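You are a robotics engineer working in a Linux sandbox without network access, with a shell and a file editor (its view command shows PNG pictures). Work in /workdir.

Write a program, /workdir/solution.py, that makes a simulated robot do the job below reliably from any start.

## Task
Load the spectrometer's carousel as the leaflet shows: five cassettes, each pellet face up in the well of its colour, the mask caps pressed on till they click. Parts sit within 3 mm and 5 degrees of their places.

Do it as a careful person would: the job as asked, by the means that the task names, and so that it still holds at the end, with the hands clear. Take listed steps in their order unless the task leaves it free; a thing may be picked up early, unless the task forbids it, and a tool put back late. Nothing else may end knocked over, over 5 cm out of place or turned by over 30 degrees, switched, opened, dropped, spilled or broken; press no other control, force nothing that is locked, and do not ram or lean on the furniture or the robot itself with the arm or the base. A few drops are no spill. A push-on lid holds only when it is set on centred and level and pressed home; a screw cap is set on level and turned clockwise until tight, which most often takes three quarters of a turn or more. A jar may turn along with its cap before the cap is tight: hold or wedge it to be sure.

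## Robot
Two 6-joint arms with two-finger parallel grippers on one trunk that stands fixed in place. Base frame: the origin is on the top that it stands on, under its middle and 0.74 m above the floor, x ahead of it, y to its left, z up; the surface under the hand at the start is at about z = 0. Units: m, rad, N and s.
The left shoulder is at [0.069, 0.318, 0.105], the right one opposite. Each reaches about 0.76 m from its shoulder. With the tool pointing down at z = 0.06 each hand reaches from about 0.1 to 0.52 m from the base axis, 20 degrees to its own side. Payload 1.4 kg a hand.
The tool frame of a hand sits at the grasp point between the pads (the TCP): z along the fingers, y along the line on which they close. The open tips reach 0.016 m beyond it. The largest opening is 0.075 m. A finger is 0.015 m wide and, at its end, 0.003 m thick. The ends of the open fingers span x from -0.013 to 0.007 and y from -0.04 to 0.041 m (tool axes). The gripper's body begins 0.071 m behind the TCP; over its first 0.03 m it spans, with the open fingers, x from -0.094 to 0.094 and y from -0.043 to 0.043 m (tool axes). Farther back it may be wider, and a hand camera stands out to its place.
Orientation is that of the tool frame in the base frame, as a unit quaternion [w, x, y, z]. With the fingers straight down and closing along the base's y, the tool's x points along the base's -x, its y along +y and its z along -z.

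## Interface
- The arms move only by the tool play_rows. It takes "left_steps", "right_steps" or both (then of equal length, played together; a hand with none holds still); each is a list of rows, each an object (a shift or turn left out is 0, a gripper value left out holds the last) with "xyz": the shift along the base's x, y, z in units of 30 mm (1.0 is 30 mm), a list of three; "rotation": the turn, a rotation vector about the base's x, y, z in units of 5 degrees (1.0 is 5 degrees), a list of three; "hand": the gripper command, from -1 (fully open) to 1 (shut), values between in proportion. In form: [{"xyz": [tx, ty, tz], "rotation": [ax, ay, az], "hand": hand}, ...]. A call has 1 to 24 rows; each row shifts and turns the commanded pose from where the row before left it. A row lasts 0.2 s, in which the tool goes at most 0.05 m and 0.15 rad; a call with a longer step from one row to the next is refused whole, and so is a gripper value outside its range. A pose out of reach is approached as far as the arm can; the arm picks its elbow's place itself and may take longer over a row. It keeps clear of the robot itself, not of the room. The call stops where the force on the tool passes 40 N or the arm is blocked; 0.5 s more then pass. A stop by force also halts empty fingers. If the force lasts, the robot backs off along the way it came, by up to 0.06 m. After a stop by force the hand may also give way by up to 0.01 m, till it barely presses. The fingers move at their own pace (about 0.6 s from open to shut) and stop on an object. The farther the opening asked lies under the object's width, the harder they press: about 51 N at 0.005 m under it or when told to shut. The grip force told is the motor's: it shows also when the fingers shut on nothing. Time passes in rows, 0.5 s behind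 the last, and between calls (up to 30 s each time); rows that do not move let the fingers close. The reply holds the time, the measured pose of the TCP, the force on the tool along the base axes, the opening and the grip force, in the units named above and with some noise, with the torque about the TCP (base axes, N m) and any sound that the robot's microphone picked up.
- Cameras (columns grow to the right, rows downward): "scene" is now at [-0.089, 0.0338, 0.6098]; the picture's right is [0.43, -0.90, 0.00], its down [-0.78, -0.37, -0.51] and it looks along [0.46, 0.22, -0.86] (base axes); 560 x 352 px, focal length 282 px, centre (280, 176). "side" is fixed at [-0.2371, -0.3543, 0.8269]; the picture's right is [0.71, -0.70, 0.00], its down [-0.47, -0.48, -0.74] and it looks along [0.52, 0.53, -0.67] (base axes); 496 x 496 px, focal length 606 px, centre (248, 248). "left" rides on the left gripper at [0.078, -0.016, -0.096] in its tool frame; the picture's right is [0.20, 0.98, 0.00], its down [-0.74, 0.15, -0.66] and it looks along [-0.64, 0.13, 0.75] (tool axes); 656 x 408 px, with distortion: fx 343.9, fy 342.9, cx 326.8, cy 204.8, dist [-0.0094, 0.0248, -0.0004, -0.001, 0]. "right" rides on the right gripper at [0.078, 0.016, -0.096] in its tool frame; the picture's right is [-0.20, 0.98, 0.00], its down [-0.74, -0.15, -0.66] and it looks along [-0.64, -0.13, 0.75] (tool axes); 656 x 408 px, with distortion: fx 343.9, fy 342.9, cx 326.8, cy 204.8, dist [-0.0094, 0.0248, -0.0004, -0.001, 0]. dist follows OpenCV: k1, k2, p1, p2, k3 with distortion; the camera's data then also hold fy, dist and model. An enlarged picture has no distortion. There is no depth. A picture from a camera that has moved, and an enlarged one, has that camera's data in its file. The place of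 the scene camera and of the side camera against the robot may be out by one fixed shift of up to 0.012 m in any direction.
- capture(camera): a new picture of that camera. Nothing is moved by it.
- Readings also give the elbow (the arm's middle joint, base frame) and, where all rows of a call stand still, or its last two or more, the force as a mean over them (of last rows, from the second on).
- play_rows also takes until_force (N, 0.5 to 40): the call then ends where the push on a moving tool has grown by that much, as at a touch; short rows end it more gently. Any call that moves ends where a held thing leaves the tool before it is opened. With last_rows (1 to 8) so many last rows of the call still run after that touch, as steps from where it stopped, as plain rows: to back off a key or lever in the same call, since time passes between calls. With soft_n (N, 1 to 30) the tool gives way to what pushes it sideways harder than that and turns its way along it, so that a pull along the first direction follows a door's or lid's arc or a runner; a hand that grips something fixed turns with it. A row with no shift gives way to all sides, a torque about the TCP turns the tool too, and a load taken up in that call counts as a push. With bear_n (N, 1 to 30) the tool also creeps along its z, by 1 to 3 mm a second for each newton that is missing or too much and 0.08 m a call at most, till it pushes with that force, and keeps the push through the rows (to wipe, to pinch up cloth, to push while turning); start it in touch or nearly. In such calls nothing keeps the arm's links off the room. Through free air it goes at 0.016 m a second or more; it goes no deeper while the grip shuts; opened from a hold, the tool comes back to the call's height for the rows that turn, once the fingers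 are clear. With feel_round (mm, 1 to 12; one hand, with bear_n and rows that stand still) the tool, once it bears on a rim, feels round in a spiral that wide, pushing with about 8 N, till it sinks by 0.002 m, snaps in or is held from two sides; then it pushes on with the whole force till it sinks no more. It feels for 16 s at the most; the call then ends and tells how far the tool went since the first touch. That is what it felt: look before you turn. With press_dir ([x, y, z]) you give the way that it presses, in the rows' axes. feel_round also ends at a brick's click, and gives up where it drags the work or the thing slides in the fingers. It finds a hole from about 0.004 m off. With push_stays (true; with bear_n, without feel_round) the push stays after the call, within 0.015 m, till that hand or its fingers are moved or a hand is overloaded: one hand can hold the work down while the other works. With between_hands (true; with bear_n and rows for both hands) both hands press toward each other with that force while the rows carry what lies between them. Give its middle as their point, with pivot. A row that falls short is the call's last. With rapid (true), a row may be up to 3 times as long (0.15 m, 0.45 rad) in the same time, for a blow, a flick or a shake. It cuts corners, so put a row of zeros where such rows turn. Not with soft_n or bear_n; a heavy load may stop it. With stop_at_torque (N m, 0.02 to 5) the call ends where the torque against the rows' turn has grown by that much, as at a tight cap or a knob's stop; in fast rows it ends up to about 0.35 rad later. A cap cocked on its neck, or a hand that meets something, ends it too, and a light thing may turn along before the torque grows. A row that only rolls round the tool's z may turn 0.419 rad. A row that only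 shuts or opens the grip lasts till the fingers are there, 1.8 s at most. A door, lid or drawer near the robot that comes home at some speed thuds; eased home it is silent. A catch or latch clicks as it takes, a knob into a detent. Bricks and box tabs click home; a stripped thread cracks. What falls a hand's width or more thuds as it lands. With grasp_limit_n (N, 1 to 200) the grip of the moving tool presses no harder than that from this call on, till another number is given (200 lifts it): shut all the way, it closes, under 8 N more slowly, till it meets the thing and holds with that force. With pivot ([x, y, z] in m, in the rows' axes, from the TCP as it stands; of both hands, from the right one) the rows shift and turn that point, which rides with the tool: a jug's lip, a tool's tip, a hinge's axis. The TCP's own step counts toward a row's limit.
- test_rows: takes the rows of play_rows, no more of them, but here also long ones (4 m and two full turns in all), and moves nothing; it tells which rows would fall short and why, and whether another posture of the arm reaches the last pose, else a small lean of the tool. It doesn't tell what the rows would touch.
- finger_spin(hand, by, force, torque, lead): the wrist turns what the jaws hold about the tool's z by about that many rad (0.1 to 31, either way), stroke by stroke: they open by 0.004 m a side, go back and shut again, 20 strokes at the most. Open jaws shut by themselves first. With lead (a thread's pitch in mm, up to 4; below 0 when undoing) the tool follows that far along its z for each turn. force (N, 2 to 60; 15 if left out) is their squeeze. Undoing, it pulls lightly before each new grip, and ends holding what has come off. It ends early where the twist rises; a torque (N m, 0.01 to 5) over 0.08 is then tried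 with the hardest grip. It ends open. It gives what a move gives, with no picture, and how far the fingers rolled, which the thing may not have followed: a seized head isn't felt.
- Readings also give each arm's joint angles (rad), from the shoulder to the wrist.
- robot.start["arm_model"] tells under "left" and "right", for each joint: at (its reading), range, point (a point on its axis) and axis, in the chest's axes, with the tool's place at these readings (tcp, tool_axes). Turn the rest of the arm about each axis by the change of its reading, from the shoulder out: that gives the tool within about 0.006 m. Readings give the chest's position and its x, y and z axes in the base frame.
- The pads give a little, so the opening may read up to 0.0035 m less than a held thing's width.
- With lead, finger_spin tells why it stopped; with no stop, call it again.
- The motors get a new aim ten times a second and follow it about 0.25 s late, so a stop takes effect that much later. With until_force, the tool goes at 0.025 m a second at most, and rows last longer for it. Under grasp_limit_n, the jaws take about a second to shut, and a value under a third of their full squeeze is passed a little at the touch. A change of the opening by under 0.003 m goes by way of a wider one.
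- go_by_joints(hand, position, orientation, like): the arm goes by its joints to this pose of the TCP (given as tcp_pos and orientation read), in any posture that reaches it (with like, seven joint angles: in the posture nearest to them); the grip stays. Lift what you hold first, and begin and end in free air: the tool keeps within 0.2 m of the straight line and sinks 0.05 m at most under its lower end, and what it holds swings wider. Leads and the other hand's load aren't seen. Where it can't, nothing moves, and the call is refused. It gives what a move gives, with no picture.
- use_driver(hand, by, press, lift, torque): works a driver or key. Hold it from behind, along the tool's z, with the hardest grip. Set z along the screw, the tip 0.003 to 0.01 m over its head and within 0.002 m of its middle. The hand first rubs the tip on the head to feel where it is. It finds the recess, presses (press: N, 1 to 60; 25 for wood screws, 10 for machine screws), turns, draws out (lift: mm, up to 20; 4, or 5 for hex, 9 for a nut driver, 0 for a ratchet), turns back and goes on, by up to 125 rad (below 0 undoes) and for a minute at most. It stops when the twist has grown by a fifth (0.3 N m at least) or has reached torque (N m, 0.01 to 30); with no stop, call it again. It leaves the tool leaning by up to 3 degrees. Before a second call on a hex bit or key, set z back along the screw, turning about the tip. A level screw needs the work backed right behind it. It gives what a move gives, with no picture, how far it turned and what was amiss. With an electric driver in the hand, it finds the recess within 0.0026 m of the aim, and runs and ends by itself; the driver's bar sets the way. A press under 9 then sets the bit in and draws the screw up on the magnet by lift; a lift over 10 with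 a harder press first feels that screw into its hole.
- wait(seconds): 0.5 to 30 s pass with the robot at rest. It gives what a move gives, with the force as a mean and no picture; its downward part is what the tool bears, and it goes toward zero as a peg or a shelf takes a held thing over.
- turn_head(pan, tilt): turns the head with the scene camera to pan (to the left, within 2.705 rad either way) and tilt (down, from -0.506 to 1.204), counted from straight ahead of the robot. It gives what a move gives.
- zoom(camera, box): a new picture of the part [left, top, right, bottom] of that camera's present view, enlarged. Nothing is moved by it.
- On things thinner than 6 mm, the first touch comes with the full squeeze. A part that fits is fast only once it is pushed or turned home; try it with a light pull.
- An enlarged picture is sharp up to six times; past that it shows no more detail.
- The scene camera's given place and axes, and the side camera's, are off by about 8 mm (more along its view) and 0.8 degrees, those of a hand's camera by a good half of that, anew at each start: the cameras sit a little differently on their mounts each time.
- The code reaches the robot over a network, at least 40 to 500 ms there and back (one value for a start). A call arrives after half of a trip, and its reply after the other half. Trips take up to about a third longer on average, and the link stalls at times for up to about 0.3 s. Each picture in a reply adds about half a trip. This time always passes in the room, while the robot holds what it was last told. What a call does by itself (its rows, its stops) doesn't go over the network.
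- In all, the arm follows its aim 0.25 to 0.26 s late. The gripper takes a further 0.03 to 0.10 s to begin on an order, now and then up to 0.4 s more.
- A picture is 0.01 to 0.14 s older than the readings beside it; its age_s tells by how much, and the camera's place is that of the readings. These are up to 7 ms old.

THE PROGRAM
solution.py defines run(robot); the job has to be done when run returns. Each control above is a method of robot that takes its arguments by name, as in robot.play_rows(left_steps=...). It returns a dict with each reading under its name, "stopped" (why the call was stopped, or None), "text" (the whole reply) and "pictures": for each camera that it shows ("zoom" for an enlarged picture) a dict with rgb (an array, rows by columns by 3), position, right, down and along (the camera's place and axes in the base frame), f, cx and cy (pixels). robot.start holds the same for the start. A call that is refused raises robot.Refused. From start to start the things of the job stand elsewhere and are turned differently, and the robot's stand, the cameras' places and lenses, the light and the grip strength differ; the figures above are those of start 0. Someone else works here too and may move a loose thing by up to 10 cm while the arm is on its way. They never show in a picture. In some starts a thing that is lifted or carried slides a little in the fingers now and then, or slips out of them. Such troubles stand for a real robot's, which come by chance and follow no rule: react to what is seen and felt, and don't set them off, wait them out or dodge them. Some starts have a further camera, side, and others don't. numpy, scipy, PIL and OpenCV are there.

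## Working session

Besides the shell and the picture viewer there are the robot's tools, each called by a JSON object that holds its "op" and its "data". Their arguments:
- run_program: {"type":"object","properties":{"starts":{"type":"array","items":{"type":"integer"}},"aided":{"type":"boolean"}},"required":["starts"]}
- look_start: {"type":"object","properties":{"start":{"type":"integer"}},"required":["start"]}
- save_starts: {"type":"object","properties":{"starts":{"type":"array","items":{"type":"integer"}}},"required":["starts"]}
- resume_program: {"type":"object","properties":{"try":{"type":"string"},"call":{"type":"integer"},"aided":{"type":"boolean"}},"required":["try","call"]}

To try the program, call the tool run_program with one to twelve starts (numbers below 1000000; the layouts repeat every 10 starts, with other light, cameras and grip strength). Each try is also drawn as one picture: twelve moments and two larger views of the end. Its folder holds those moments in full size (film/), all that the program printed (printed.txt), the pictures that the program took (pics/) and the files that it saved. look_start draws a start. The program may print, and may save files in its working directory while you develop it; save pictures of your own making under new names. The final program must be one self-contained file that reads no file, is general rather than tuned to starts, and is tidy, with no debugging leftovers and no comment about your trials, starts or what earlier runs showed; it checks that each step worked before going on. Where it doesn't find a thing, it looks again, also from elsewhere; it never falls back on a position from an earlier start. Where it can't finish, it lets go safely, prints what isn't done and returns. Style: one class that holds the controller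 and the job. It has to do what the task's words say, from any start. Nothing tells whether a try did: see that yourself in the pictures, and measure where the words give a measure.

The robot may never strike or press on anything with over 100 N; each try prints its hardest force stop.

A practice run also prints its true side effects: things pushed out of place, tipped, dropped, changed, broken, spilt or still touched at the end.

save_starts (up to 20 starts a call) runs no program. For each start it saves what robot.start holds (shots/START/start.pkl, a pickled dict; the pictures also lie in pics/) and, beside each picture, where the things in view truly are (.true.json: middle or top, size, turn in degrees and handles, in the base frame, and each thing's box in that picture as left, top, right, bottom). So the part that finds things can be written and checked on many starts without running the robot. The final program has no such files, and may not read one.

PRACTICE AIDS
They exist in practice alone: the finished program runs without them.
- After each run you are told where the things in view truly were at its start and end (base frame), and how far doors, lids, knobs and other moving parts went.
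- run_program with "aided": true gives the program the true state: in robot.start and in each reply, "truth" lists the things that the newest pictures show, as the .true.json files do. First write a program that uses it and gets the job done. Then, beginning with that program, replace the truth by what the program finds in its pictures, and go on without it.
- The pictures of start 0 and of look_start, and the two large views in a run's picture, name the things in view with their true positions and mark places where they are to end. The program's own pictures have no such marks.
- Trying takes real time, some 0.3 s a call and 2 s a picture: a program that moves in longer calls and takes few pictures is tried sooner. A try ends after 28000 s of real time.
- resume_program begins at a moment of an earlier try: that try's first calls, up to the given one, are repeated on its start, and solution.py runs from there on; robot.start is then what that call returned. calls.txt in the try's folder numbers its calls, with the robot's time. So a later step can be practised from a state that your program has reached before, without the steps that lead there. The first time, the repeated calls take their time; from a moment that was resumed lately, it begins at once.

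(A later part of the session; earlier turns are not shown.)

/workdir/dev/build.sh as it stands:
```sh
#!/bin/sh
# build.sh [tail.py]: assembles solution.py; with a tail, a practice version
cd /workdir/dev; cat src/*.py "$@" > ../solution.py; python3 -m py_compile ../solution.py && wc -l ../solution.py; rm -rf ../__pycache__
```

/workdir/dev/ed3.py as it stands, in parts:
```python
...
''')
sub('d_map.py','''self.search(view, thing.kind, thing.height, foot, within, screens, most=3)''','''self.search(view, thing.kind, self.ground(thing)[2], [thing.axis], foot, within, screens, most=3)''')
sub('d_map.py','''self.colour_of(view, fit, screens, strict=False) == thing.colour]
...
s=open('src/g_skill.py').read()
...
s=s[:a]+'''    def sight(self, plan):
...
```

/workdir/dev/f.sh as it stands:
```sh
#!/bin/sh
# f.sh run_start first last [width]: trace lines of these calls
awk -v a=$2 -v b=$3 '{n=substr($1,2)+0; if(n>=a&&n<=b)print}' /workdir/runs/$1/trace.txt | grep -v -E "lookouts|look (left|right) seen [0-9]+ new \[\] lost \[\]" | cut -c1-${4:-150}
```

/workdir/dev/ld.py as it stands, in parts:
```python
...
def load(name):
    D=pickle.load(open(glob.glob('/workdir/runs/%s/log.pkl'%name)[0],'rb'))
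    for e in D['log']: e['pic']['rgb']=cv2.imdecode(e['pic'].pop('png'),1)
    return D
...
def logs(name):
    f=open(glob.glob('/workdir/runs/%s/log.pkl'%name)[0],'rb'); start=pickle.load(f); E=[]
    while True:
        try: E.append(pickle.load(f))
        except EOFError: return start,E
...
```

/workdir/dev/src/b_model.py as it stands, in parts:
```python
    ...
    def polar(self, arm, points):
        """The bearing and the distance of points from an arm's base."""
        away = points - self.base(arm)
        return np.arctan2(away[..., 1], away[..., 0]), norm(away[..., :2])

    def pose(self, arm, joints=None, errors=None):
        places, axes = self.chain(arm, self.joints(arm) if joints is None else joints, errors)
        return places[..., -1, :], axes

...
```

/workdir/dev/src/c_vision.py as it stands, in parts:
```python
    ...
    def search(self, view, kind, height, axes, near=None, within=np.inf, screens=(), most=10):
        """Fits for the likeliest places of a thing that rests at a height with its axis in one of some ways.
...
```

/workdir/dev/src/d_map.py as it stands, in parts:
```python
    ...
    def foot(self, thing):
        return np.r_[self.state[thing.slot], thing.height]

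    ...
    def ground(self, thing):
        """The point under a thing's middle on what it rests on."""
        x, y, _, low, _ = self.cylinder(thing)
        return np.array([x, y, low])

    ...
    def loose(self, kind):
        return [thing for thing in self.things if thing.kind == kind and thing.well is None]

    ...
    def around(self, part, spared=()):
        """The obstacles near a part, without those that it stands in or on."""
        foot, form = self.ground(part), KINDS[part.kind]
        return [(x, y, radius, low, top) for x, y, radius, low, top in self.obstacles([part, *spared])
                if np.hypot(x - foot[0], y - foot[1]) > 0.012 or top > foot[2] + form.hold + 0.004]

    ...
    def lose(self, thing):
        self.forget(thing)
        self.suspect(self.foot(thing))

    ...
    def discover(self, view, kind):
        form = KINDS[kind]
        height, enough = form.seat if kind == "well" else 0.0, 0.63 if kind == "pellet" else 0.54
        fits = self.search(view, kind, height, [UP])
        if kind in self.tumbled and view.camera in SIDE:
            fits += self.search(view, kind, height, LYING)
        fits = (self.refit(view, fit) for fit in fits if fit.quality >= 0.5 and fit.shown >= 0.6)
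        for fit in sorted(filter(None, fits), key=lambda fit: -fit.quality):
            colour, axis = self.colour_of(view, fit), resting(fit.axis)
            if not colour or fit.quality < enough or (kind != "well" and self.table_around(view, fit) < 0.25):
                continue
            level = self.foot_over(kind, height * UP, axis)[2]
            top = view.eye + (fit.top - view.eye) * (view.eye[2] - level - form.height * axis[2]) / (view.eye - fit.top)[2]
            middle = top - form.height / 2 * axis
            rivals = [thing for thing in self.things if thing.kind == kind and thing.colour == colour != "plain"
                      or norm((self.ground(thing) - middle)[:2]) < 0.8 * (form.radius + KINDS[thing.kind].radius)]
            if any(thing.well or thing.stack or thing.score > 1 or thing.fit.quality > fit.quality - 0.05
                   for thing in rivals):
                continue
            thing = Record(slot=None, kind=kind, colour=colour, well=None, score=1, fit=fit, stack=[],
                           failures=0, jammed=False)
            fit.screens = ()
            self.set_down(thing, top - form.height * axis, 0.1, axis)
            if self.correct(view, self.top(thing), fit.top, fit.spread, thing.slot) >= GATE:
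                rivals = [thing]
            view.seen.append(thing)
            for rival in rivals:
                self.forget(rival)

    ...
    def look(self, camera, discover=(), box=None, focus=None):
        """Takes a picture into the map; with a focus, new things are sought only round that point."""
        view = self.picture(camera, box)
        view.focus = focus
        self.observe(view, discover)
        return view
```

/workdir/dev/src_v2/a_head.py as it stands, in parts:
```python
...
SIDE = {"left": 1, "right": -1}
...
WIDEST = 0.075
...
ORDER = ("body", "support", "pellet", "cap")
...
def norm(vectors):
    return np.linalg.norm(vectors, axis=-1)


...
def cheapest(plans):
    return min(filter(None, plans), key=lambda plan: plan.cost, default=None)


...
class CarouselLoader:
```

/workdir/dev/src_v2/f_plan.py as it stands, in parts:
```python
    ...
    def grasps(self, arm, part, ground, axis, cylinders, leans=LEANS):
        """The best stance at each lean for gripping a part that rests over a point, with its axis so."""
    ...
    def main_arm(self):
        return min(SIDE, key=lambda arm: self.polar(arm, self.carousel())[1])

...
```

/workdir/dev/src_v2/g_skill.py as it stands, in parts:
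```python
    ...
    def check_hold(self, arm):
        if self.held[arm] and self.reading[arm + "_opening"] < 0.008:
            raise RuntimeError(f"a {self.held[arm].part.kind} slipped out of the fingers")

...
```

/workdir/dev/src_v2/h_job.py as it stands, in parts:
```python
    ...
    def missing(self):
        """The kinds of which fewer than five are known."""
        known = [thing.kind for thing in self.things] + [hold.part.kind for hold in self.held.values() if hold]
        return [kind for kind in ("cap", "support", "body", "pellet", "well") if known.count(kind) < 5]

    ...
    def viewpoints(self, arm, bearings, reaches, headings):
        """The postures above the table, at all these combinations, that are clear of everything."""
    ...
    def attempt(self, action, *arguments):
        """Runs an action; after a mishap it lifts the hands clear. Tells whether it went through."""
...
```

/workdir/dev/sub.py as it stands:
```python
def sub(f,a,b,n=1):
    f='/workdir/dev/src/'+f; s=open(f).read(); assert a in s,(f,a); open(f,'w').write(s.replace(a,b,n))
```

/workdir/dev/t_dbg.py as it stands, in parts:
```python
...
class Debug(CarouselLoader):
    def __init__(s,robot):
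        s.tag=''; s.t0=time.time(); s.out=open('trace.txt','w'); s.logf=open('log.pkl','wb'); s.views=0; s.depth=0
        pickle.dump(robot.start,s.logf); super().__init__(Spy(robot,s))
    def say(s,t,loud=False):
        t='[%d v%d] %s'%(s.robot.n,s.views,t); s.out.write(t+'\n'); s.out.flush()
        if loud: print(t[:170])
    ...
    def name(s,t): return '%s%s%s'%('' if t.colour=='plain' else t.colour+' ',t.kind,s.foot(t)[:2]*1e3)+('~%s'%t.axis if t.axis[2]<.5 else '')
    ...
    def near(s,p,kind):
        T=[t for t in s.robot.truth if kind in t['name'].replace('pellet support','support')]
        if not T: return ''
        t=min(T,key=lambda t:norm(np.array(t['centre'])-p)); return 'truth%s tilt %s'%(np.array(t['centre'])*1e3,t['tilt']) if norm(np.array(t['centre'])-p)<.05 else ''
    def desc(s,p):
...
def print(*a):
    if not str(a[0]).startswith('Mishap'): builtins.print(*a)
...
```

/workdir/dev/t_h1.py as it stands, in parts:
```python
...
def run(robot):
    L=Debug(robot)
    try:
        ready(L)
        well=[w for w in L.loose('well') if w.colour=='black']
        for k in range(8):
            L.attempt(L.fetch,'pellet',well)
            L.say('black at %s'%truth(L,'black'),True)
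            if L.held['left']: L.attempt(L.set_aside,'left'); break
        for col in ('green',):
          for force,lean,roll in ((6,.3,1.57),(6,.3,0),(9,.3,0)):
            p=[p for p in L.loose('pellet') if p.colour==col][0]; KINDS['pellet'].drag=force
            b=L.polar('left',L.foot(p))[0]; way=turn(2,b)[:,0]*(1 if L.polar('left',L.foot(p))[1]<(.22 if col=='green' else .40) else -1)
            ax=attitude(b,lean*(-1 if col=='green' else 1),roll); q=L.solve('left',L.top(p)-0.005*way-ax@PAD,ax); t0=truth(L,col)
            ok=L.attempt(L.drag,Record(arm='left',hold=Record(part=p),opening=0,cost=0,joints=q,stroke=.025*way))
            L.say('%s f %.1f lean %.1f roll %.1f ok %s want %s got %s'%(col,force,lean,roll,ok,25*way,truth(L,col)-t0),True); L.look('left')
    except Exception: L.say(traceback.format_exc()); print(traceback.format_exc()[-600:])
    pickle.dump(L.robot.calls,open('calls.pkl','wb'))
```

```bash
cd /workdir; sed -n 500,510p runs/026_start19/calls.txt; cat > solution.py <<'E'
def run(robot):
    def show(r,t):
        print(t,r['right_tcp_pos'],r['right_ft_force'],r['right_opening'],[l for l in r['text'].split('\n') if 'heard' in l])
        for x in r.get('truth') or []:
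            if abs(x['centre'][0]-.503)<.02 and abs(x['centre'][1]+.19)<.02: print('   ',{k:v for k,v in x.items() if k not in('box','boxes')})
    show(robot.capture(camera='right') and robot.start,'start')
    r=robot.play_rows(right_steps=[{'xyz':[0,0,.2]}]*8+[{}]*3); show(r,'lifted')
    r=robot.play_rows(right_steps=[{'xyz':[0,0,.2]}]*3+[{}]*3); show(r,'lifted')
    robot.capture(camera='right'); r=robot.capture(camera='scene'); show({**robot.wait(seconds=1),'truth':r.get('truth')},'end')
E
```

```text
500 1036.3 s play_rows
501 1037.7 s play_rows
502 1039.2 s play_rows
503 1041.4 s play_rows
504 1043.0 s play_rows
505 1044.4 s play_rows
506 1045.8 s play_rows
507 1047.2 s play_rows
508 1048.7 s play_rows
509 1050.3 s play_rows
510 1051.6 s play_rows
```

{"op": "resume_program", "data": {"try": "026_start19", "call": 508, "aided": true}}

```text
start 19: the program ran to its end; ended at 1050 s after 6 calls; force stops 1, the hardest at 40 N; side effects: xc mask0 is still touched; picture: runs/027_start19/film.png
truly, at the start (base frame, m): cassette body middle [0.239, -0.263, 0.016], turned 149.0 degrees; pellet support middle [0.219, 0.138, 0.02], turned 23.0 degrees; red ore pellet middle [0.678, -0.571, 0.006], turned -56.0 degrees; cassette body middle [0.207, -0.1, 0.016], turned -57.0 degrees; pellet support middle [0.37, -0.086, 0.02], turned -95.0 degrees; white ore pellet middle [0.401, -0.348, 0.006], turned -28.0 degrees; cassette body middle [0.416, 0.006, 0.016], turned -19.0 degrees; pellet support middle [0.297, -0.154, 0.02], turned 31.0 degrees; orange ore pellet middle [0.529, -0.29, 0.006], turned -101.0 degrees; cassette body middle [0.114, 0.115, 0.016], turned -51.0 degrees; pellet support middle [0.541, -0.131, 0.02], turned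 22.0 degrees; black ore pellet middle [0.434, -0.505, 0.006], turned 132.0 degrees; cassette body middle [0.283, 0.084, 0.016], turned -135.0 degrees; pellet support middle [0.139, 0.023, 0.02], turned -152.0 degrees; green ore pellet middle [0.614, -0.217, 0.006], turned 161.0 degrees; mask cap middle [0.536, -0.552, 0.015], turned 150.0 degrees
truly, at the end (base frame, m): cassette body middle [0.469, -0.199, 0.075], turned -179.0 degrees; pellet support middle [0.372, -0.168, 0.046], turned -26.0 degrees; red ore pellet middle [0.667, -0.566, 0.006], turned -45.0 degrees; cassette body middle [0.264, -0.11, 0.016], turned -66.0 degrees; pellet support middle [0.466, -0.263, 0.046], turned -125.0 degrees; white ore pellet middle [0.465, -0.263, 0.068], turned -44.0 degrees; cassette body middle [0.385, -0.251, 0.038], turned -52.0 degrees; pellet support middle [0.47, -0.199, 0.082], turned 41.0 degrees; orange ore pellet middle [0.472, -0.198, 0.104], turned -52.0 degrees; cassette body middle [0.466, -0.263, 0.038], turned -135.0 degrees; pellet support middle [0.385, -0.251, 0.046], turned 0.0 degrees; black ore pellet middle [0.446, -0.133, 0.065], turned -175.0 degrees; cassette body middle [0.372, -0.169, 0.038], turned -163.0 degrees; pellet support middle [0.442, -0.135, 0.042], turned 163.0 degrees; green ore pellet middle [0.372, -0.168, 0.068], turned 145.0 degrees; mask cap middle [0.471, -0.198, 0.098], turned -170.0 degrees
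start [0.4901, -0.1921, 0.0711] [3.1, 0.1, 6.2] 0.0537 []
    {'name': 'cassette body', 'centre': [0.503, -0.19, 0.038], 'size': [0.052, 0.052, 0.032], 'yaw': -179.0, 'tilt': 0, 'foot_top_z': [0.022, 0.054]}
    {'name': 'pellet support', 'centre': [0.504, -0.19, 0.046], 'size': [0.039, 0.039, 0.039], 'yaw': 41.0, 'tilt': 0, 'foot_top_z': [0.026, 0.065]}
    {'name': 'orange ore pellet', 'centre': [0.504, -0.19, 0.068], 'size': [0.032, 0.032, 0.011], 'yaw': -52.0, 'tilt': 0, 'foot_top_z': [0.062, 0.073]}
    {'name': 'mask cap', 'centre': [0.503, -0.19, 0.062], 'size': [0.055, 0.055, 0.031], 'yaw': -170.0, 'tilt': 0, 'foot_top_z': [0.046, 0.077]}
lifted [0.4594, -0.1994, 0.0894] [-8.5, -2.1, -5.3] 0.0537 []
lifted [0.4592, -0.1993, 0.1092] [-10.0, -1.4, -4.6] 0.0537 []
end [0.4594, -0.1993, 0.1094] [-8.6, -1.9, -4.9] 0.0537 []
```

```bash
cd /workdir/dev; export OMP_NUM_THREADS=1 OPENBLAS_NUM_THREADS=1; ./build.sh t_dbg.py; cat > fin.py <<'E'
"""fin.py run: last truth of each start (aided)"""
from ld import *
for d in sorted(glob.glob('/workdir/runs/%s_*'%sys.argv[1])):
    start,E=logs(os.path.basename(d)); last={}
    out=[]
    for e in E[-12:]:
        if len(e['truth'])>=len(out): out=e['truth']
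    z={}
    for t in out: z.setdefault(t['name'].split()[-1],[]).append(round(t['centre'][2]*1e3))
    print(os.path.basename(d),z)
E
python fin.py 026; ./f.sh 026_start19 55 215 190
```

```text
1816 ../solution.py
026_start10 {'body': [38, 38, 38, 38, 38], 'support': [46, 46, 46, 46, 46], 'pellet': [68, 68, 68, 68, 68], 'cap': [62]}
026_start11 {'body': [38, 38, 38, 38, 38], 'support': [46, 46, 46, 46, 46], 'pellet': [68, 68, 68, 68, 68], 'cap': [62]}
026_start12 {'body': [38, 38, 38, 38, 38], 'support': [46, 46, 46, 46, 46], 'pellet': [68, 68, 68, 68, 68], 'cap': [62]}
026_start13 {'body': [38, 38, 16, 38, 38], 'support': [20, 20, 20, 20, 20], 'pellet': [6, 6, 6, 6, 6], 'cap': [15]}
026_start14 {'body': [38, 38, 38, 38, 38], 'support': [46, 46, 46, 46, 46], 'pellet': [68, 68, 68, 68, 68], 'cap': [62]}
026_start15 {'body': [38, 38, 38, 38, 38], 'support': [46, 46, 46, 46, 46], 'pellet': [68, 68, 68, 68, 68], 'cap': [62]}
026_start16 {'body': [38, 38, 38, 38, 38], 'support': [46, 46, 46, 46, 46], 'pellet': [68, 68, 68, 68, 68], 'cap': [62]}
026_start17 {'body': [38, 38, 38, 38, 38], 'support': [46, 46, 46, 46, 46], 'pellet': [68, 68, 68, 68, 68], 'cap': [62]}
026_start18 {'body': [38, 38, 38, 38, 38], 'support': [46, 46, 46, 46, 46], 'pellet': [68, 68, 68, 68, 68], 'cap': [62]}
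026_start19 {'body': [38, 38, 38, 38, 38], 'support': [46, 46, 46, 46, 46], 'pellet': [68, 68, 68, 68, 68], 'cap': [62]}
[56 v17]   hold dfoot [ 1.  -0.3 -0. ] daxis [-0.6  0.   0.2] at [ 506.2 -197.1   68.8] truth[ 507. -191.   69.] tilt 0
[59 v17]   settle [-1.4 -2.2 -3.8] -> [-0.3  0.3 -0. ] in 2
[60 v17]   entered [-1.2  1.2  1.5] (mouth 8)
[61 v17]   seated [-1.2  0.2  0.7] snap False F [0.3, 0.4, 0.8] truth[ 503. -191.   40.] tilt 0
[65 v18]   check off [-0.1  0.1] lean [ 0.2 -0.1] q 0.96 truth[ 504. -190.   38.] tilt 0
[65 v18] PICK right body[ 205.1 -105.6] cost 0.4 lean 0.30 open 66 q [ 53. -11. 137.  35.  -3.   3.]
[68 v19]   sight [ 0.4 -0.8  0. ] q 0.78 truth[ 207. -100.   16.] tilt 0
[69 v19]   settle [ 2.  -0.1 -0. ] -> [ 2.  -0.1 -0. ] in 0
[70 v19]   settle [1.2 0.3 0.3] -> [1.2 0.3 0.3] in 0
[72 v19]    !! stopped in row 9 (right hand): the held thing left the tool; the commanded pose is now the measured one | []
[74 v19] RECOVER RuntimeError: the right arm stopped: stopped in row 9 (right hand): the held thing left the tool; the commanded pose is now the measured one
[74 v19] EXPLORE ['body']
[78 v20] EXPLORE ['body']
[82 v21] EXPLORE ['body']
[86 v22] EXPLORE ['body']
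[89 v23] EXPLORE ['body']
[89 v23] CALIBRATE left
[103 v26]   look left seen 13 new ['body[ 233.1 -126.2]'] lost [] missing []
[106 v27]   base [-15.3  -8.5   1.5] off [-0.2 -0.4 -0.2 -3.2 -1.1  2. ] mount [ 3.3 -3.5 -0.3]
[110 v28] PICK right body[ 233.  -126.9] cost 0.7 lean 0.50 open 66 q [ 52. -19. 144.  29.  13.  36.]
[116 v29]   sight [0.1 0.4 0. ] q 0.84 truth[ 234. -120.   16.] tilt 0
[117 v29]   settle [-1.3 -0.3  1.1] -> [-1.3 -0.3  1.1] in 0
[121 v29]   settle [ 0.3 -1.6  0.9] -> [0.1 0.5 0.2] in 3
[123 v29]   held w 51.1 foot err [0.1 0.  0.1]
[123 v29] INSERT body black well[ 445.1 -138.9]
[126 v30]   hold dfoot [ 0.1 -0.2 -0.5] daxis [-0.1  0.   0.1] at [ 440.1 -139.    67.4] truth[ 441. -132.   67.] tilt 1
[128 v30]   settle [-2.6 -1.  -5.1] -> [-0.2 -0.4 -0.1] in 1
[129 v30]   entered [-1.9 -0.5  0.2] (mouth 8)
[130 v30]   seated [-1.9 -0.6  0.2] snap False F [3.1, 1.3, 1.5] truth[ 445. -133.   38.] tilt 1
[134 v31]   check off [ 0.9 -0.9] lean [ 0.2 -1. ] q 0.66 truth[ 445. -133.   38.] tilt 0
[134 v31] PICK right body[113.4 108.9] cost 0.4 lean 0.30 open 66 q [82. 25. 95. 41. -7. -8.]
[137 v32]   sight [-0.   0.1  0. ] q 0.71 truth[114. 115.  16.] tilt 0
[140 v32]   settle [ 1.3 -0.1 -2.7] -> [ 0.2  1.2 -1.7] in 2
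[143 v32]   settle [ 0.7 -1.  -2.3] -> [-0.1  0.1 -0.1] in 2
[145 v32]   held w 50.8 foot err [ 0.2 -0.  -0.2]
[145 v32] INSERT body white well[ 465.7 -270.4]
[148 v33]   hold dfoot [-0.8 -0.1 -0.6] daxis [ 0.4  0.  -0.1] at [ 463.4 -276.4   69.6] truth[ 464. -270.   70.] tilt 1
[150 v33]   settle [-2.2 -2.  -4.6] -> [ 0.2 -0.1  0. ] in 1
[151 v33]   entered [-0.5 -0.2  3.5] (mouth 8)
[153 v33]   seated [-1.2 -1.1 -0.8] snap False F [1.0, -0.7, 1.3] truth[ 466. -264.   38.] tilt 0
[157 v34]   check off [-0.6 -0.6] lean [ 0.1 -0. ] q 0.86 truth[ 466. -264.   38.] tilt 0
[157 v34] PICK right body[282.3  78.2] cost 0.4 lean 0.30 open 66 q [59. 30. 88. 43. -4.  2.]
[160 v35]   sight [0.2 0.  0. ] q 0.86 truth[283.  84.  16.] tilt 0
[162 v35]   settle [-0.1 -1.2 -3. ] -> [-0.5  1.8  1.2] in 1
[164 v35]   settle [-0.5 -0.7 -1.9] -> [0.8 0.9 0. ] in 1
[166 v35]   held w 49.3 foot err [ 1.   0.  -0.3]
[166 v35] INSERT body green well[ 371.9 -176. ]
[169 v36]   hold dfoot [ 0.1 -0.2 -0.2] daxis [-0.1  0.   0. ] at [ 369.7 -180.9   70.1] truth[ 370. -175.   70.] tilt 1
[172 v36]   settle [-3.8 -1.2 -3.5] -> [-0.2 -0.3 -0. ] in 2
[173 v36]   entered [-0.4 -0.9  4. ] (mouth 8)
[175 v36]   seated [ 0.1 -1.4 -0.2] snap False F [1.1, 1.2, 0.6] truth[ 372. -169.   38.] tilt 0
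[179 v37]   check off [-0.5  0.3] lean [-0.2 -0.3] q 0.94 truth[ 372. -169.   38.] tilt 0
[179 v37] PICK right body[415.7  -0.3] cost 0.3 lean 0.30 open 66 q [40. 36. 79. 46. -4.  2.]
[182 v38]   look right seen 4 new ['body[547.6  69.5]~[-0.6  0.8 -0. ]'] lost [] missing []
[182 v38]   sight [-0. -0.  0.] q 0.83 truth[416.   6.  16.] tilt 0
[183 v38]   settle [ 1.1  0.  -2. ] -> [ 1.1  0.  -2. ] in 0
[188 v38]   settle [ 0.1 -2.1 -4.9] -> [ 0.4  0.3 -0.8] in 4
[190 v38]   held w 51.0 foot err [-0.1 -0.  -1.1]
[190 v38] INSERT body red well[ 384.7 -257.4]
[193 v39]   hold dfoot [ 0.2 -0.1 -0.3] daxis [-0.4  0.   0.1] at [ 382.  -257.9   69. ] truth[ 383. -251.   69.] tilt 1
[195 v39]   settle [-2.8 -0.2 -2.9] -> [ 0.3 -0.4  0. ] in 1
[196 v39]   entered [-0.7 -0.6  2.2] (mouth 8)
[197 v39]   seated [-1.4 -0.7  1.7] snap False F [-0.5, 1.2, -1.0] truth[ 385. -251.   40.] tilt 0
[201 v40]   check off [ 0.2 -0.6] lean [0.2 0. ] q 0.97 truth[ 386. -252.   38.] tilt 0
[201 v40] PICK right support[ 296.9 -159.9] cost 0.3 lean 0.30 open 53 q [ 32.  -4. 127.  41.   5.  33.]
[205 v41]   sight [-0.1 -0.   0. ] q 0.86 truth[ 297. -154.   20.] tilt 0
[206 v41]   settle [-0.7 -0.7 -0.9] -> [-0.7 -0.7 -0.9] in 0
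[207 v41]   settle [ 1.2 -0.  -0.5] -> [ 1.2 -0.  -0.5] in 0
[209 v41]   held w 37.9 foot err [ 1.1  0.  -0.9]
[209 v41] INSERT support orange well[ 503.7 -197. ]
[212 v42]   hold dfoot [-0.1 -0.3 -0.1] daxis [ 0.  0. -0.] at [ 501.2 -197.1   93.5] truth[ 501. -191.   94.] tilt 1
[215 v42]   settle [-1.9 -0.3 -3.4] -> [-0.2  0.1 -0. ] in 2
```

View /workdir/runs/026_start19/film.png

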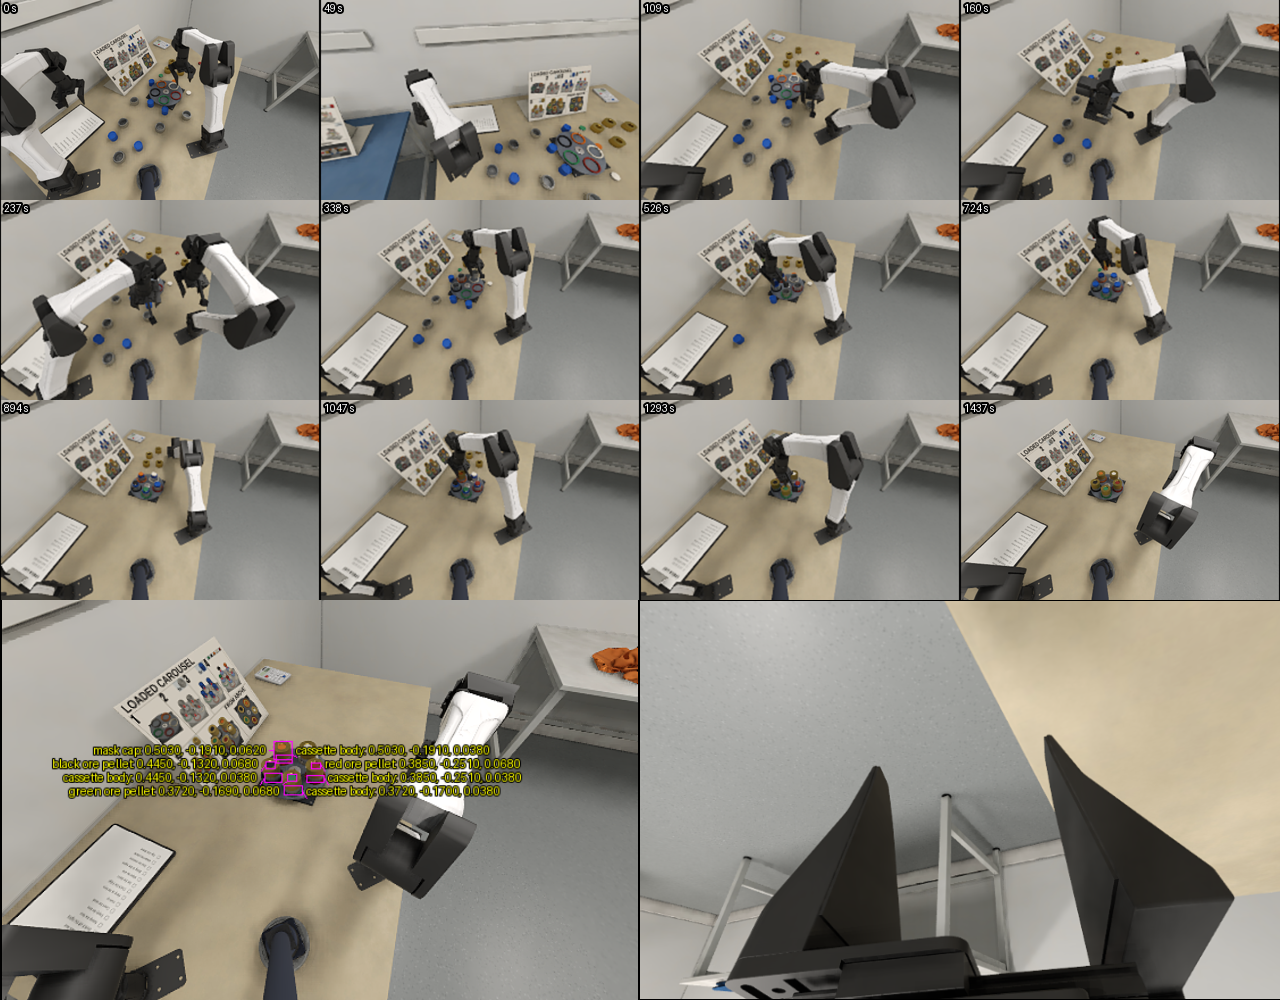

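```bash
cd /workdir/dev; export OMP_NUM_THREADS=1 OPENBLAS_NUM_THREADS=1; cat t_h1.py | head -40; cat > sl.py <<'E'
"""sl.py: all slips: height, what, where it landed"""
from ld import *
import re,subprocess
for f in sorted(glob.glob('/workdir/runs/0%s*/trace.txt'%sys.argv[1])):
    T=open(f).read().split('\n')
    for i,l in enumerate(T):
        if '!!' in l and 'left the tool' in l or 'slipped out' in l:
            n=int(l[1:].split()[0]); prev=[x for x in T[:i] if 'PICK' in x][-1]; act=[x for x in T[:i] if re.search('PICK|INSERT|\] ASIDE',x)][-1].split()[2]
            kind=[k for k in ORDER if k in prev][0]; run=f.split('/')[-2]
            try:
                C={c[0]:c for c in pickle.load(open(f.replace('trace.txt','calls.pkl'),'rb'))}; arm=prev.split()[3]; r=C[n][3] if n in C else {}
                start,E=logs(run); b=[e for e in E if e['call']<n][-1]['truth']; a=[e for e in E if e['call']>n][:4]; ch=''
                for e in a:
                    for t in e['truth']:
                        if t['name'].endswith(kind) and not any(x['name']==t['name'] and norm(np.subtract(x['centre'],t['centre']))<.003 for x in b): ch='%s tilt %s'%(np.array(t['centre'])*1e3,t['tilt'])
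                print(run,n,act,kind,l[l.find('row'):][:6],'of',C[n][2],'tcp',np.array(r.get(arm+'_tcp_pos',0))*1e3,'->',ch)
            except Exception as e: print(run,n,act,kind,repr(e)[:50])
E
python sl.py ''; ls ../runs | cut -c1-3 | uniq -c | awk '{printf "%s:%s ",$2,$1}'
```

```text
def ready(L):
    L.attempt(L.begin)
    for _ in range(20):
        if L.loose('well') and L.main_arm() in L.calibrated and not L.missing(): break
        L.attempt(L.advance)
def truth(L,name): return np.array([t for t in L.robot.truth if name in t['name']][0]['centre'])*1e3
def run(robot):
    L=Debug(robot)
    try:
        ready(L)
        well=[w for w in L.loose('well') if w.colour=='black']
        for k in range(8):
            L.attempt(L.fetch,'pellet',well)
            L.say('black at %s'%truth(L,'black'),True)
            if L.held['left']: L.attempt(L.set_aside,'left'); break
        for col in ('green',):
          for force,lean,roll in ((6,.3,1.57),(6,.3,0),(9,.3,0)):
            p=[p for p in L.loose('pellet') if p.colour==col][0]; KINDS['pellet'].drag=force
            b=L.polar('left',L.foot(p))[0]; way=turn(2,b)[:,0]*(1 if L.polar('left',L.foot(p))[1]<(.22 if col=='green' else .40) else -1)
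            ax=attitude(b,lean*(-1 if col=='green' else 1),roll); q=L.solve('left',L.top(p)-0.005*way-ax@PAD,ax); t0=truth(L,col)
            ok=L.attempt(L.drag,Record(arm='left',hold=Record(part=p),opening=0,cost=0,joints=q,stroke=.025*way))
            L.say('%s f %.1f lean %.1f roll %.1f ok %s want %s got %s'%(col,force,lean,roll,ok,25*way,truth(L,col)-t0),True); L.look('left')
    except Exception: L.say(traceback.format_exc()); print(traceback.format_exc()[-600:])
    pickle.dump(L.robot.calls,open('calls.pkl','wb'))
014_start16 403 PICK support row 9  of 9 tcp [509.1 458.1  90.1] -> [375. 204.  46.] tilt 0
014_start19 198 PICK support row 9  of 9 tcp [125.2  19.2 108.5] -> [97.  9. 20.] tilt 90
026_start11 496 INSERT support row 10 of 12 tcp [382.9 269.1 129.3] -> [385. 250.  46.] tilt 0
026_start16 291 PICK body row 9  of 9 tcp [454.9 469.3  84.7] -> [298. 239.  71.] tilt 1
026_start19 72 PICK body row 9  of 9 tcp [ 193.6 -100.8   85.6] -> [ 234. -120.   16.] tilt 0
002:1 003:1 004:1 005:1 006:1 007:1 008:1 009:1 010:1 011:1 012:10 013:1 014:10 015:1 016:1 017:1 018:1 019:3 020:1 021:10 022:1 023:1 024:1 025:3 026:10 027:1 /workdir/dev/sl.py:8: SyntaxWarning: invalid escape sequence '\]'
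  n=int(l[1:].split()[0]); prev=[x for x in T[:i] if 'PICK' in x][-1]; act=[x for x in T[:i] if re.search('PICK|INSERT|\] ASIDE',x)][-1].split()[2]
```

```bash
cd /workdir/dev; ./f.sh 026_start11 485 545 170 | grep -v settle; echo; ./f.sh 026_start16 285 325 170 | grep -v settle
```

```text
[487 v72]   sight [0.3 0.1 0. ] q 0.94 truth[512. 386.  20.] tilt 0
[494 v72]   held w 37.3 foot err [-0.2 -0.  -0. ]
[494 v72] INSERT support red well[385.  246.1]
[496 v72]    !! stopped in row 10 (left hand): the held thing left the tool; the commanded pose is now the measured one | []
[498 v72] RECOVER RuntimeError: the left arm stopped: stopped in row 10 (left hand): the held thing left the tool; the commanded pose is now the measured one
[498 v72] EXPLORE ['support']
[502 v73]   look left seen 11 new ['support[312.8 367.5]'] lost [] missing []
[502 v73] PICK left support[312.8 367.5] cost 0.1 lean 0.40 open 53 q [ 15. -12. 134.  36.  -2.   1.]
[506 v74]   sight [-0.   0.2  0. ] q 0.91 truth[314. 373.  20.] tilt 0
[510 v74]   held w 37.4 foot err [-0.8  0.   0.7]
[510 v74] INSERT support red well[385.  246.2]
[513 v75]   hold dfoot [-0.1  0.5  0. ] daxis [ 0.2  0.  -0.1] at [381.7 246.7  95.1] truth[382. 252.  95.] tilt 1
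[520 v75]   entered [-1.   0.4 24. ] (mouth 28)
[522 v75]   seated [ 0.1  0.5 -0.2] snap False F [1.0, 0.3, 3.2] truth[384. 250.  46.] tilt 0
[526 v76]   check off [-0.8 -0.9] lean [-0.1  0.1] q 0.86 truth[385. 250.  46.] tilt 0
[526 v76] PICK left black pellet[318.2  88.1] cost 0.1 lean 0.30 open 45 q [-39.  10. 117.  36.  -1.   1.]
[530 v77]   sight [-0.3  0.1  0. ] q 1.00 truth[318.  93.   6.] tilt 0
[534 v77]   held w 30.0 foot err [0.9 0.  0.7]
[534 v77] INSERT pellet black well[503.7 186.2]
[537 v78]   hold dfoot [0.1 0.5 0. ] daxis [ 0.2  0.  -0.1] at [501.7 189.6  91.3] truth[502. 194.  91.] tilt 1
[540 v78]   entered [-0.4  0.2  1.3] (mouth 3)
[541 v78]   seated [-0.4  0.2  1.3] snap False F [3.5, -1.0, 2.2] truth[504. 192.  69.] tilt 1
[545 v79]   check off [-0.1  0.2] lean [-0.2  0. ] q 0.88 truth[504. 191.  68.] tilt 0
[545 v79] PICK left orange pellet[236.8  71.5] cost 0.0 lean 0.30 open 45 q [-52.   0. 128.  35.  -1.   1.]

[291 v59]    !! stopped in row 9 (left hand): the held thing left the tool; the commanded pose is now the measured one | []
[293 v59] RECOVER RuntimeError: the left arm stopped: stopped in row 9 (left hand): the held thing left the tool; the commanded pose is now the measured one
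[293 v59] EXPLORE ['body']
[297 v60] EXPLORE ['body']
[300 v61]   look left seen 5 new ['body[430.  501.3]'] lost [] missing []
[300 v61] PICK left body[430.  501.3] cost 0.5 lean 0.50 open 66 q [ 27.  20. 106.  29.  -6. -10.]
[304 v62]   sight [ 0.3 -0.1  0. ] q 0.92 truth[423. 498.  16.] tilt 0
[309 v62]   held w 50.6 foot err [ 0.5 -0.   0.7]
[309 v62] INSERT body white well[309.2 243. ]
[312 v63]   hold dfoot [0.7 0.5 0. ] daxis [-0.5 -0.   0.3] at [305.6 241.5  71.1] truth[298. 239.  71.] tilt 1
[315 v63]   entered [-0.5 -0.8  4.2] (mouth 8)
[317 v63]   seated [-0.6 -0.1 -0.1] snap False F [3.1, -1.9, 2.1] truth[302. 241.  38.] tilt 1
[321 v64]   check off [-0.3  0.5] lean [ 0. -0.] q 0.95 truth[302. 241.  38.] tilt 0
[321 v64] PICK left support[449.1 569.1] cost 0.3 lean 0.40 open 53 q [36. 36. 75. 52. 12. 30.]
[325 v65]   sight [ 0. -0.  0.] q 0.85 truth[442. 566.  20.] tilt 0
```

```bash
cd /workdir/dev; export OMP_NUM_THREADS=1 OPENBLAS_NUM_THREADS=1; cat sub.py; cat > t_h2.py <<'E'

class Tumbler(Debug):
    want=0
    def landings(s,hold):
        found=CarouselLoader.landings(hold)
        return sorted(found,key=lambda l:(abs(l.turns-s.want),l.fall)) if s.want else found
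    def plan_landing(s,arm,landing,spot,cost):
        if s.want==2 and landing.turns!=2: return None
        return super().plan_landing(arm,landing,spot,cost)
def ready(L):
    L.attempt(L.begin)
    for _ in range(20):
        if L.loose('well') and L.main_arm() in L.calibrated and not L.missing(): break
        L.attempt(L.advance)
def tr(L,k,kind): 
    t=[t for t in L.robot.truth if t['name'].endswith(kind)]
    return ' '.join('%s tilt %s'%(np.array(x['centre'])*1e3,x['tilt']) for x in t if x['tilt']>3 or norm((np.array(x['centre'])-k)[:2])<.03)
def tumble(L,kind,turns):
    arm=L.main_arm(); parts=[p for p in L.loose(kind) if p.axis[2]>.5]
    if kind=='cap':
        c=[t for t in L.robot.start['truth'] if t['name'].endswith('cap')]
        if c: parts.sort(key=lambda p:norm(L.foot(p)-c[0]['centre']))
    else: parts.sort(key=lambda p:abs(L.polar(arm,L.foot(p))[1]-.35))
    for part in parts:
        g=cheapest(L.grasps(arm,part,L.ground(part),part.axis,L.around(part),[0.95]))
        if g and g.cost<6: break
    else: L.say('no part',True); return None
    for L.want in range(1,turns+1):
        for _ in range(3):
            if L.want==2:
                if part not in L.things: break
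                G=[g for g in L.grasps(arm,part,L.ground(part),part.axis,L.around(part)) if L.landings(g.hold)[0].turns==2]
                g=min(G,key=lambda g:g.cost-12*2,default=None)
                if not g: L.say('no grasp to invert',True); break
            if L.attempt(L.pick,g): break
        for _ in range(3):
            if L.held[arm]: L.attempt(L.set_aside,arm)
        L.look(arm); L.say('TUMBLED %s step %d: map %s in %s truth %s'%(kind,L.want,L.name(part),part in L.things,tr(L,L.ground(part),kind)),True)
    L.want=0
    for p in np.linspace(0,1,2):
        J=L.viewpoints(arm,L.polar(arm,L.ground(part))[0]+(p-.5)*.3,L.polar(arm,L.ground(part))[1]-np.array([.02,.05,.08]),(p-.5)*1.2)
        if len(J): L.attempt(L.travel,arm,J[0],WIDEST); L.look(arm)
    return part
def right(L,kind,part):
    place=L.ground(part); L.lose(part); L.tumbled.add(kind); old=list(L.loose(kind))
    for t in old: t.failures=50
    for _ in range(14):
        new=[t for t in L.loose(kind) if t not in old]; arm=next((a for a in SIDE if L.held[a]),None)
        if arm: L.held[arm].aside=True; L.attempt(L.set_aside,arm); place=L.pose(arm)[0]
        elif not new: L.attempt(L.explore)
        elif all(t.axis[2]>.5 for t in new) and L.tag!='explore': break
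        else: L.attempt(L.fetch,kind,[w for w in L.loose('well') if new[0].colour in('plain',w.colour)])
    L.say('RIGHTED %s: %s truth %s'%(kind,[L.name(t) for t in L.loose(kind) if t not in old],tr(L,place,kind)),True)
def run(robot):
    L=Tumbler(robot)
    try:
        ready(L); k=int(round(robot.start['left_tcp_pos'][0]*1e4))%2
        for kind,turns in PLAN(L):
            part=tumble(L,kind,turns)
            if part and RIGHT: right(L,kind,part)
    except Exception: L.say(traceback.format_exc()); print(traceback.format_exc()[-600:])
    pickle.dump(L.robot.calls,open('calls.pkl','wb'))
E
cat > t_p.py <<'E'
RIGHT=False
PLAN=lambda L:[('body',2),('support',2),('cap',2),('pellet',2)]
E
python - <<'E'
from sub import sub
sub('d_map.py','''        if kind in self.tumbled and view.camera in SIDE:''','''        if kind in self.tumbled and kind in self.missing() and view.camera in SIDE:''')
E
./build.sh t_dbg.py t_h2.py t_p.py
```

```text
def sub(f,a,b,n=1):
    f='/workdir/dev/src/'+f; s=open(f).read(); assert a in s,(f,a); open(f,'w').write(s.replace(a,b,n))
1880 ../solution.py
```

{"op": "run_program", "data": {"starts": [10,19], "aided": true}}

```text
start 10: the program ran to its end; ended at 172 s after 93 calls; force stops 0; side effects: none; picture: runs/028_start10/film.png
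truly, at the start (base frame, m): cassette body middle [0.195, 0.449, 0.016], turned 84.0 degrees; pellet support middle [0.309, 0.548, 0.02], turned -110.0 degrees; red ore pellet middle [0.114, 0.092, 0.006], turned -127.0 degrees; cassette body middle [0.311, 0.653, 0.016], turned -99.0 degrees; pellet support middle [0.454, 0.652, 0.02], turned -24.0 degrees; white ore pellet middle [0.342, -0.016, 0.006], turned -166.0 degrees; cassette body middle [0.219, 0.687, 0.016], turned -163.0 degrees; pellet support middle [0.114, 0.51, 0.02], turned 167.0 degrees; orange ore pellet middle [0.449, 0.301, 0.006], turned -168.0 degrees; cassette body middle [0.304, 0.471, 0.016], turned -119.0 degrees; pellet support middle [0.433, 0.72, 0.02], turned 152.0 degrees; black ore pellet middle [0.242, 0.046, 0.006], turned 112.0 degrees; cassette body middle [0.399, 0.473, 0.016], turned 77.0 degrees; pellet support middle [0.281, 0.769, 0.02], turned 156.0 degrees; green ore pellet middle [0.314, 0.178, 0.006], turned 65.0 degrees; mask cap middle [0.145, 0.175, 0.015], turned 150.0 degrees
truly, at the end (base frame, m): cassette body middle [0.195, 0.449, 0.016], turned 84.0 degrees; pellet support middle [0.239, 0.542, 0.02], turned 129.0 degrees; red ore pellet middle [0.114, 0.092, 0.006], turned -127.0 degrees; cassette body middle [0.311, 0.653, 0.016], turned -99.0 degrees; pellet support middle [0.454, 0.652, 0.02], turned -24.0 degrees; white ore pellet middle [0.342, -0.016, 0.006], turned -166.0 degrees; cassette body middle [0.219, 0.687, 0.016], turned -163.0 degrees; pellet support middle [0.114, 0.51, 0.02], turned 167.0 degrees; orange ore pellet middle [0.449, 0.301, 0.006], turned -168.0 degrees; cassette body middle [0.304, 0.471, 0.016], turned -119.0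 degrees; pellet support middle [0.433, 0.72, 0.02], turned 152.0 degrees; black ore pellet middle [0.242, 0.046, 0.006], turned 112.0 degrees; cassette body middle [0.399, 0.473, 0.016], turned 77.0 degrees; pellet support middle [0.281, 0.769, 0.02], turned 156.0 degrees; green ore pellet middle [0.314, 0.178, 0.006], turned 65.0 degrees; mask cap middle [0.145, 0.175, 0.015], turned 150.0 degrees
[45 v15] no part
[68 v19] TUMBLED support step 1: map support[238.  571.2]~[-0.8  0.6 -0. ] in True truth [224. 577.  20.] tilt 90
[86 v23] TUMBLED support step 2: map support[240.4 550.6]~[-0. -0. -1.] in True truth [239. 542.  20.] tilt 180
[93 v25] no part
[93 v25] no part

start 19: the program ran to its end; ended at 166 s after 83 calls; force stops 0; side effects: none; picture: runs/028_start19/film.png
truly, at the start (base frame, m): cassette body middle [0.239, -0.263, 0.016], turned 149.0 degrees; pellet support middle [0.219, 0.138, 0.02], turned 23.0 degrees; red ore pellet middle [0.678, -0.571, 0.006], turned -56.0 degrees; cassette body middle [0.207, -0.1, 0.016], turned -57.0 degrees; pellet support middle [0.37, -0.086, 0.02], turned -95.0 degrees; white ore pellet middle [0.401, -0.348, 0.006], turned -28.0 degrees; cassette body middle [0.416, 0.006, 0.016], turned -19.0 degrees; pellet support middle [0.297, -0.154, 0.02], turned 31.0 degrees; orange ore pellet middle [0.529, -0.29, 0.006], turned -101.0 degrees; cassette body middle [0.114, 0.115, 0.016], turned -51.0 degrees; pellet support middle [0.541, -0.131, 0.02], turned 22.0 degrees; black ore pellet middle [0.434, -0.505, 0.006], turned 132.0 degrees; cassette body middle [0.283, 0.084, 0.016], turned -135.0 degrees; pellet support middle [0.139, 0.023, 0.02], turned -152.0 degrees; green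 ore pellet middle [0.614, -0.217, 0.006], turned 161.0 degrees; mask cap middle [0.536, -0.552, 0.015], turned 150.0 degrees
truly, at the end (base frame, m): cassette body middle [0.239, -0.263, 0.016], turned 149.0 degrees; pellet support middle [0.219, 0.138, 0.02], turned 23.0 degrees; red ore pellet middle [0.678, -0.571, 0.006], turned -56.0 degrees; cassette body middle [0.207, -0.1, 0.016], turned -57.0 degrees; pellet support middle [0.323, -0.337, 0.02], turned -179.0 degrees; white ore pellet middle [0.401, -0.348, 0.006], turned -28.0 degrees; cassette body middle [0.416, 0.006, 0.016], turned -19.0 degrees; pellet support middle [0.297, -0.154, 0.02], turned 31.0 degrees; orange ore pellet middle [0.529, -0.29, 0.006], turned -101.0 degrees; cassette body middle [0.114, 0.115, 0.016], turned -51.0 degrees; pellet support middle [0.541, -0.131, 0.02], turned 22.0 degrees; black ore pellet middle [0.434, -0.505, 0.006], turned 132.0 degrees; cassette body middle [0.283, 0.084, 0.016], turned -135.0 degrees; pellet support middle [0.139, 0.023, 0.02], turned -152.0 degrees; green ore pellet middle [0.614, -0.217, 0.006], turned 161.0 degrees; mask cap middle [0.536, -0.552, 0.015], turned 150.0 degrees
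[45 v15] no part
[64 v19] TUMBLED support step 1: map support[ 317.5 -321.3]~[-0. -1. -0.] in True truth [ 323. -337.   20.] tilt 90
[75 v23] TUMBLED support step 2: map support[ 317.6 -321.2]~[-0. -1. -0.] in False truth [ 323. -337.   20.] tilt 90
[83 v25] no part
[83 v25] no part
```

```bash
cd /workdir/dev; export OMP_NUM_THREADS=1 OPENBLAS_NUM_THREADS=1; ./f.sh 028_start19 45 90 190 | grep -v settle; python tv.py 028_start19 18 19 20 21 22 23 -k support 2>&1 | cut -c1-150| grep -E "31[0-9]\.|32[0-9]\."; cp /tmp/a.png /tmp/b.png;  python tv.py 028_start10 20 23 24 >/dev/null; python -c "
import cv2,numpy as np
a,b=cv2.imread('/tmp/b.png'),cv2.imread('/tmp/a.png'); cv2.imwrite('/tmp/a.png',np.vstack([a,b]))"
```

```text
[45 v15]   base [1.3 1.5 3.1] off [ 0.8  0.   0.1  1.5  3.7 -2.2] mount [-1.8  3.  -1.4]
[45 v15] no part
[45 v15] PICK right support[367.9 -91.5] cost 1.9 lean 0.95 open 53 q [ 33.  -7. 148. -16.  -3.   2.]
[49 v16]   sight [-0.2  0.2  0. ] q 0.77 truth[370. -86.  20.] tilt 0
[53 v16]   held w 37.6 foot err [-0.3  0.   0.5]
[53 v16] ASIDE
[53 v16]   spot [ 320. -340.    0.] axis [ 0. -1.  0.] fall 0.00 lean 0.64 1.1s
[64 v19] TUMBLED support step 1: map support[ 317.5 -321.3]~[-0. -1. -0.] in True truth [ 323. -337.   20.] tilt 90
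[64 v19] PICK right support[ 317.5 -321.3]~[-0. -1. -0.] cost 27.9 lean 0.40 open 53 q [ 13.  10. 124.  54.  18. -65.] axis [-0. -1. -0.]
[74 v22] RECOVER RuntimeError: a support isn't where it was
[75 v23] TUMBLED support step 2: map support[ 317.6 -321.2]~[-0. -1. -0.] in False truth [ 323. -337.   20.] tilt 90
[83 v25] no part
[83 v25] no part
20 support plain [ 317.5 -321.3   19.4] shown 1.00 share 1.00 ('q 0.56', None, array([-1.3, -2.4,  1.9]), 's 4.2')
21 support plain [ 317.6 -321.4   19.4] shown 1.00 share 1.00 ('q 0.86', 'plain', array([ 7.4, -1.7, -0.5]), 's 10.0')
22 support plain [ 317.6 -321.3   19.4] shown 0.91 share 0.91 ('q 0.33', 'plain', array([ 2.8, -0.6,  6.5]), 's 2.8')
```

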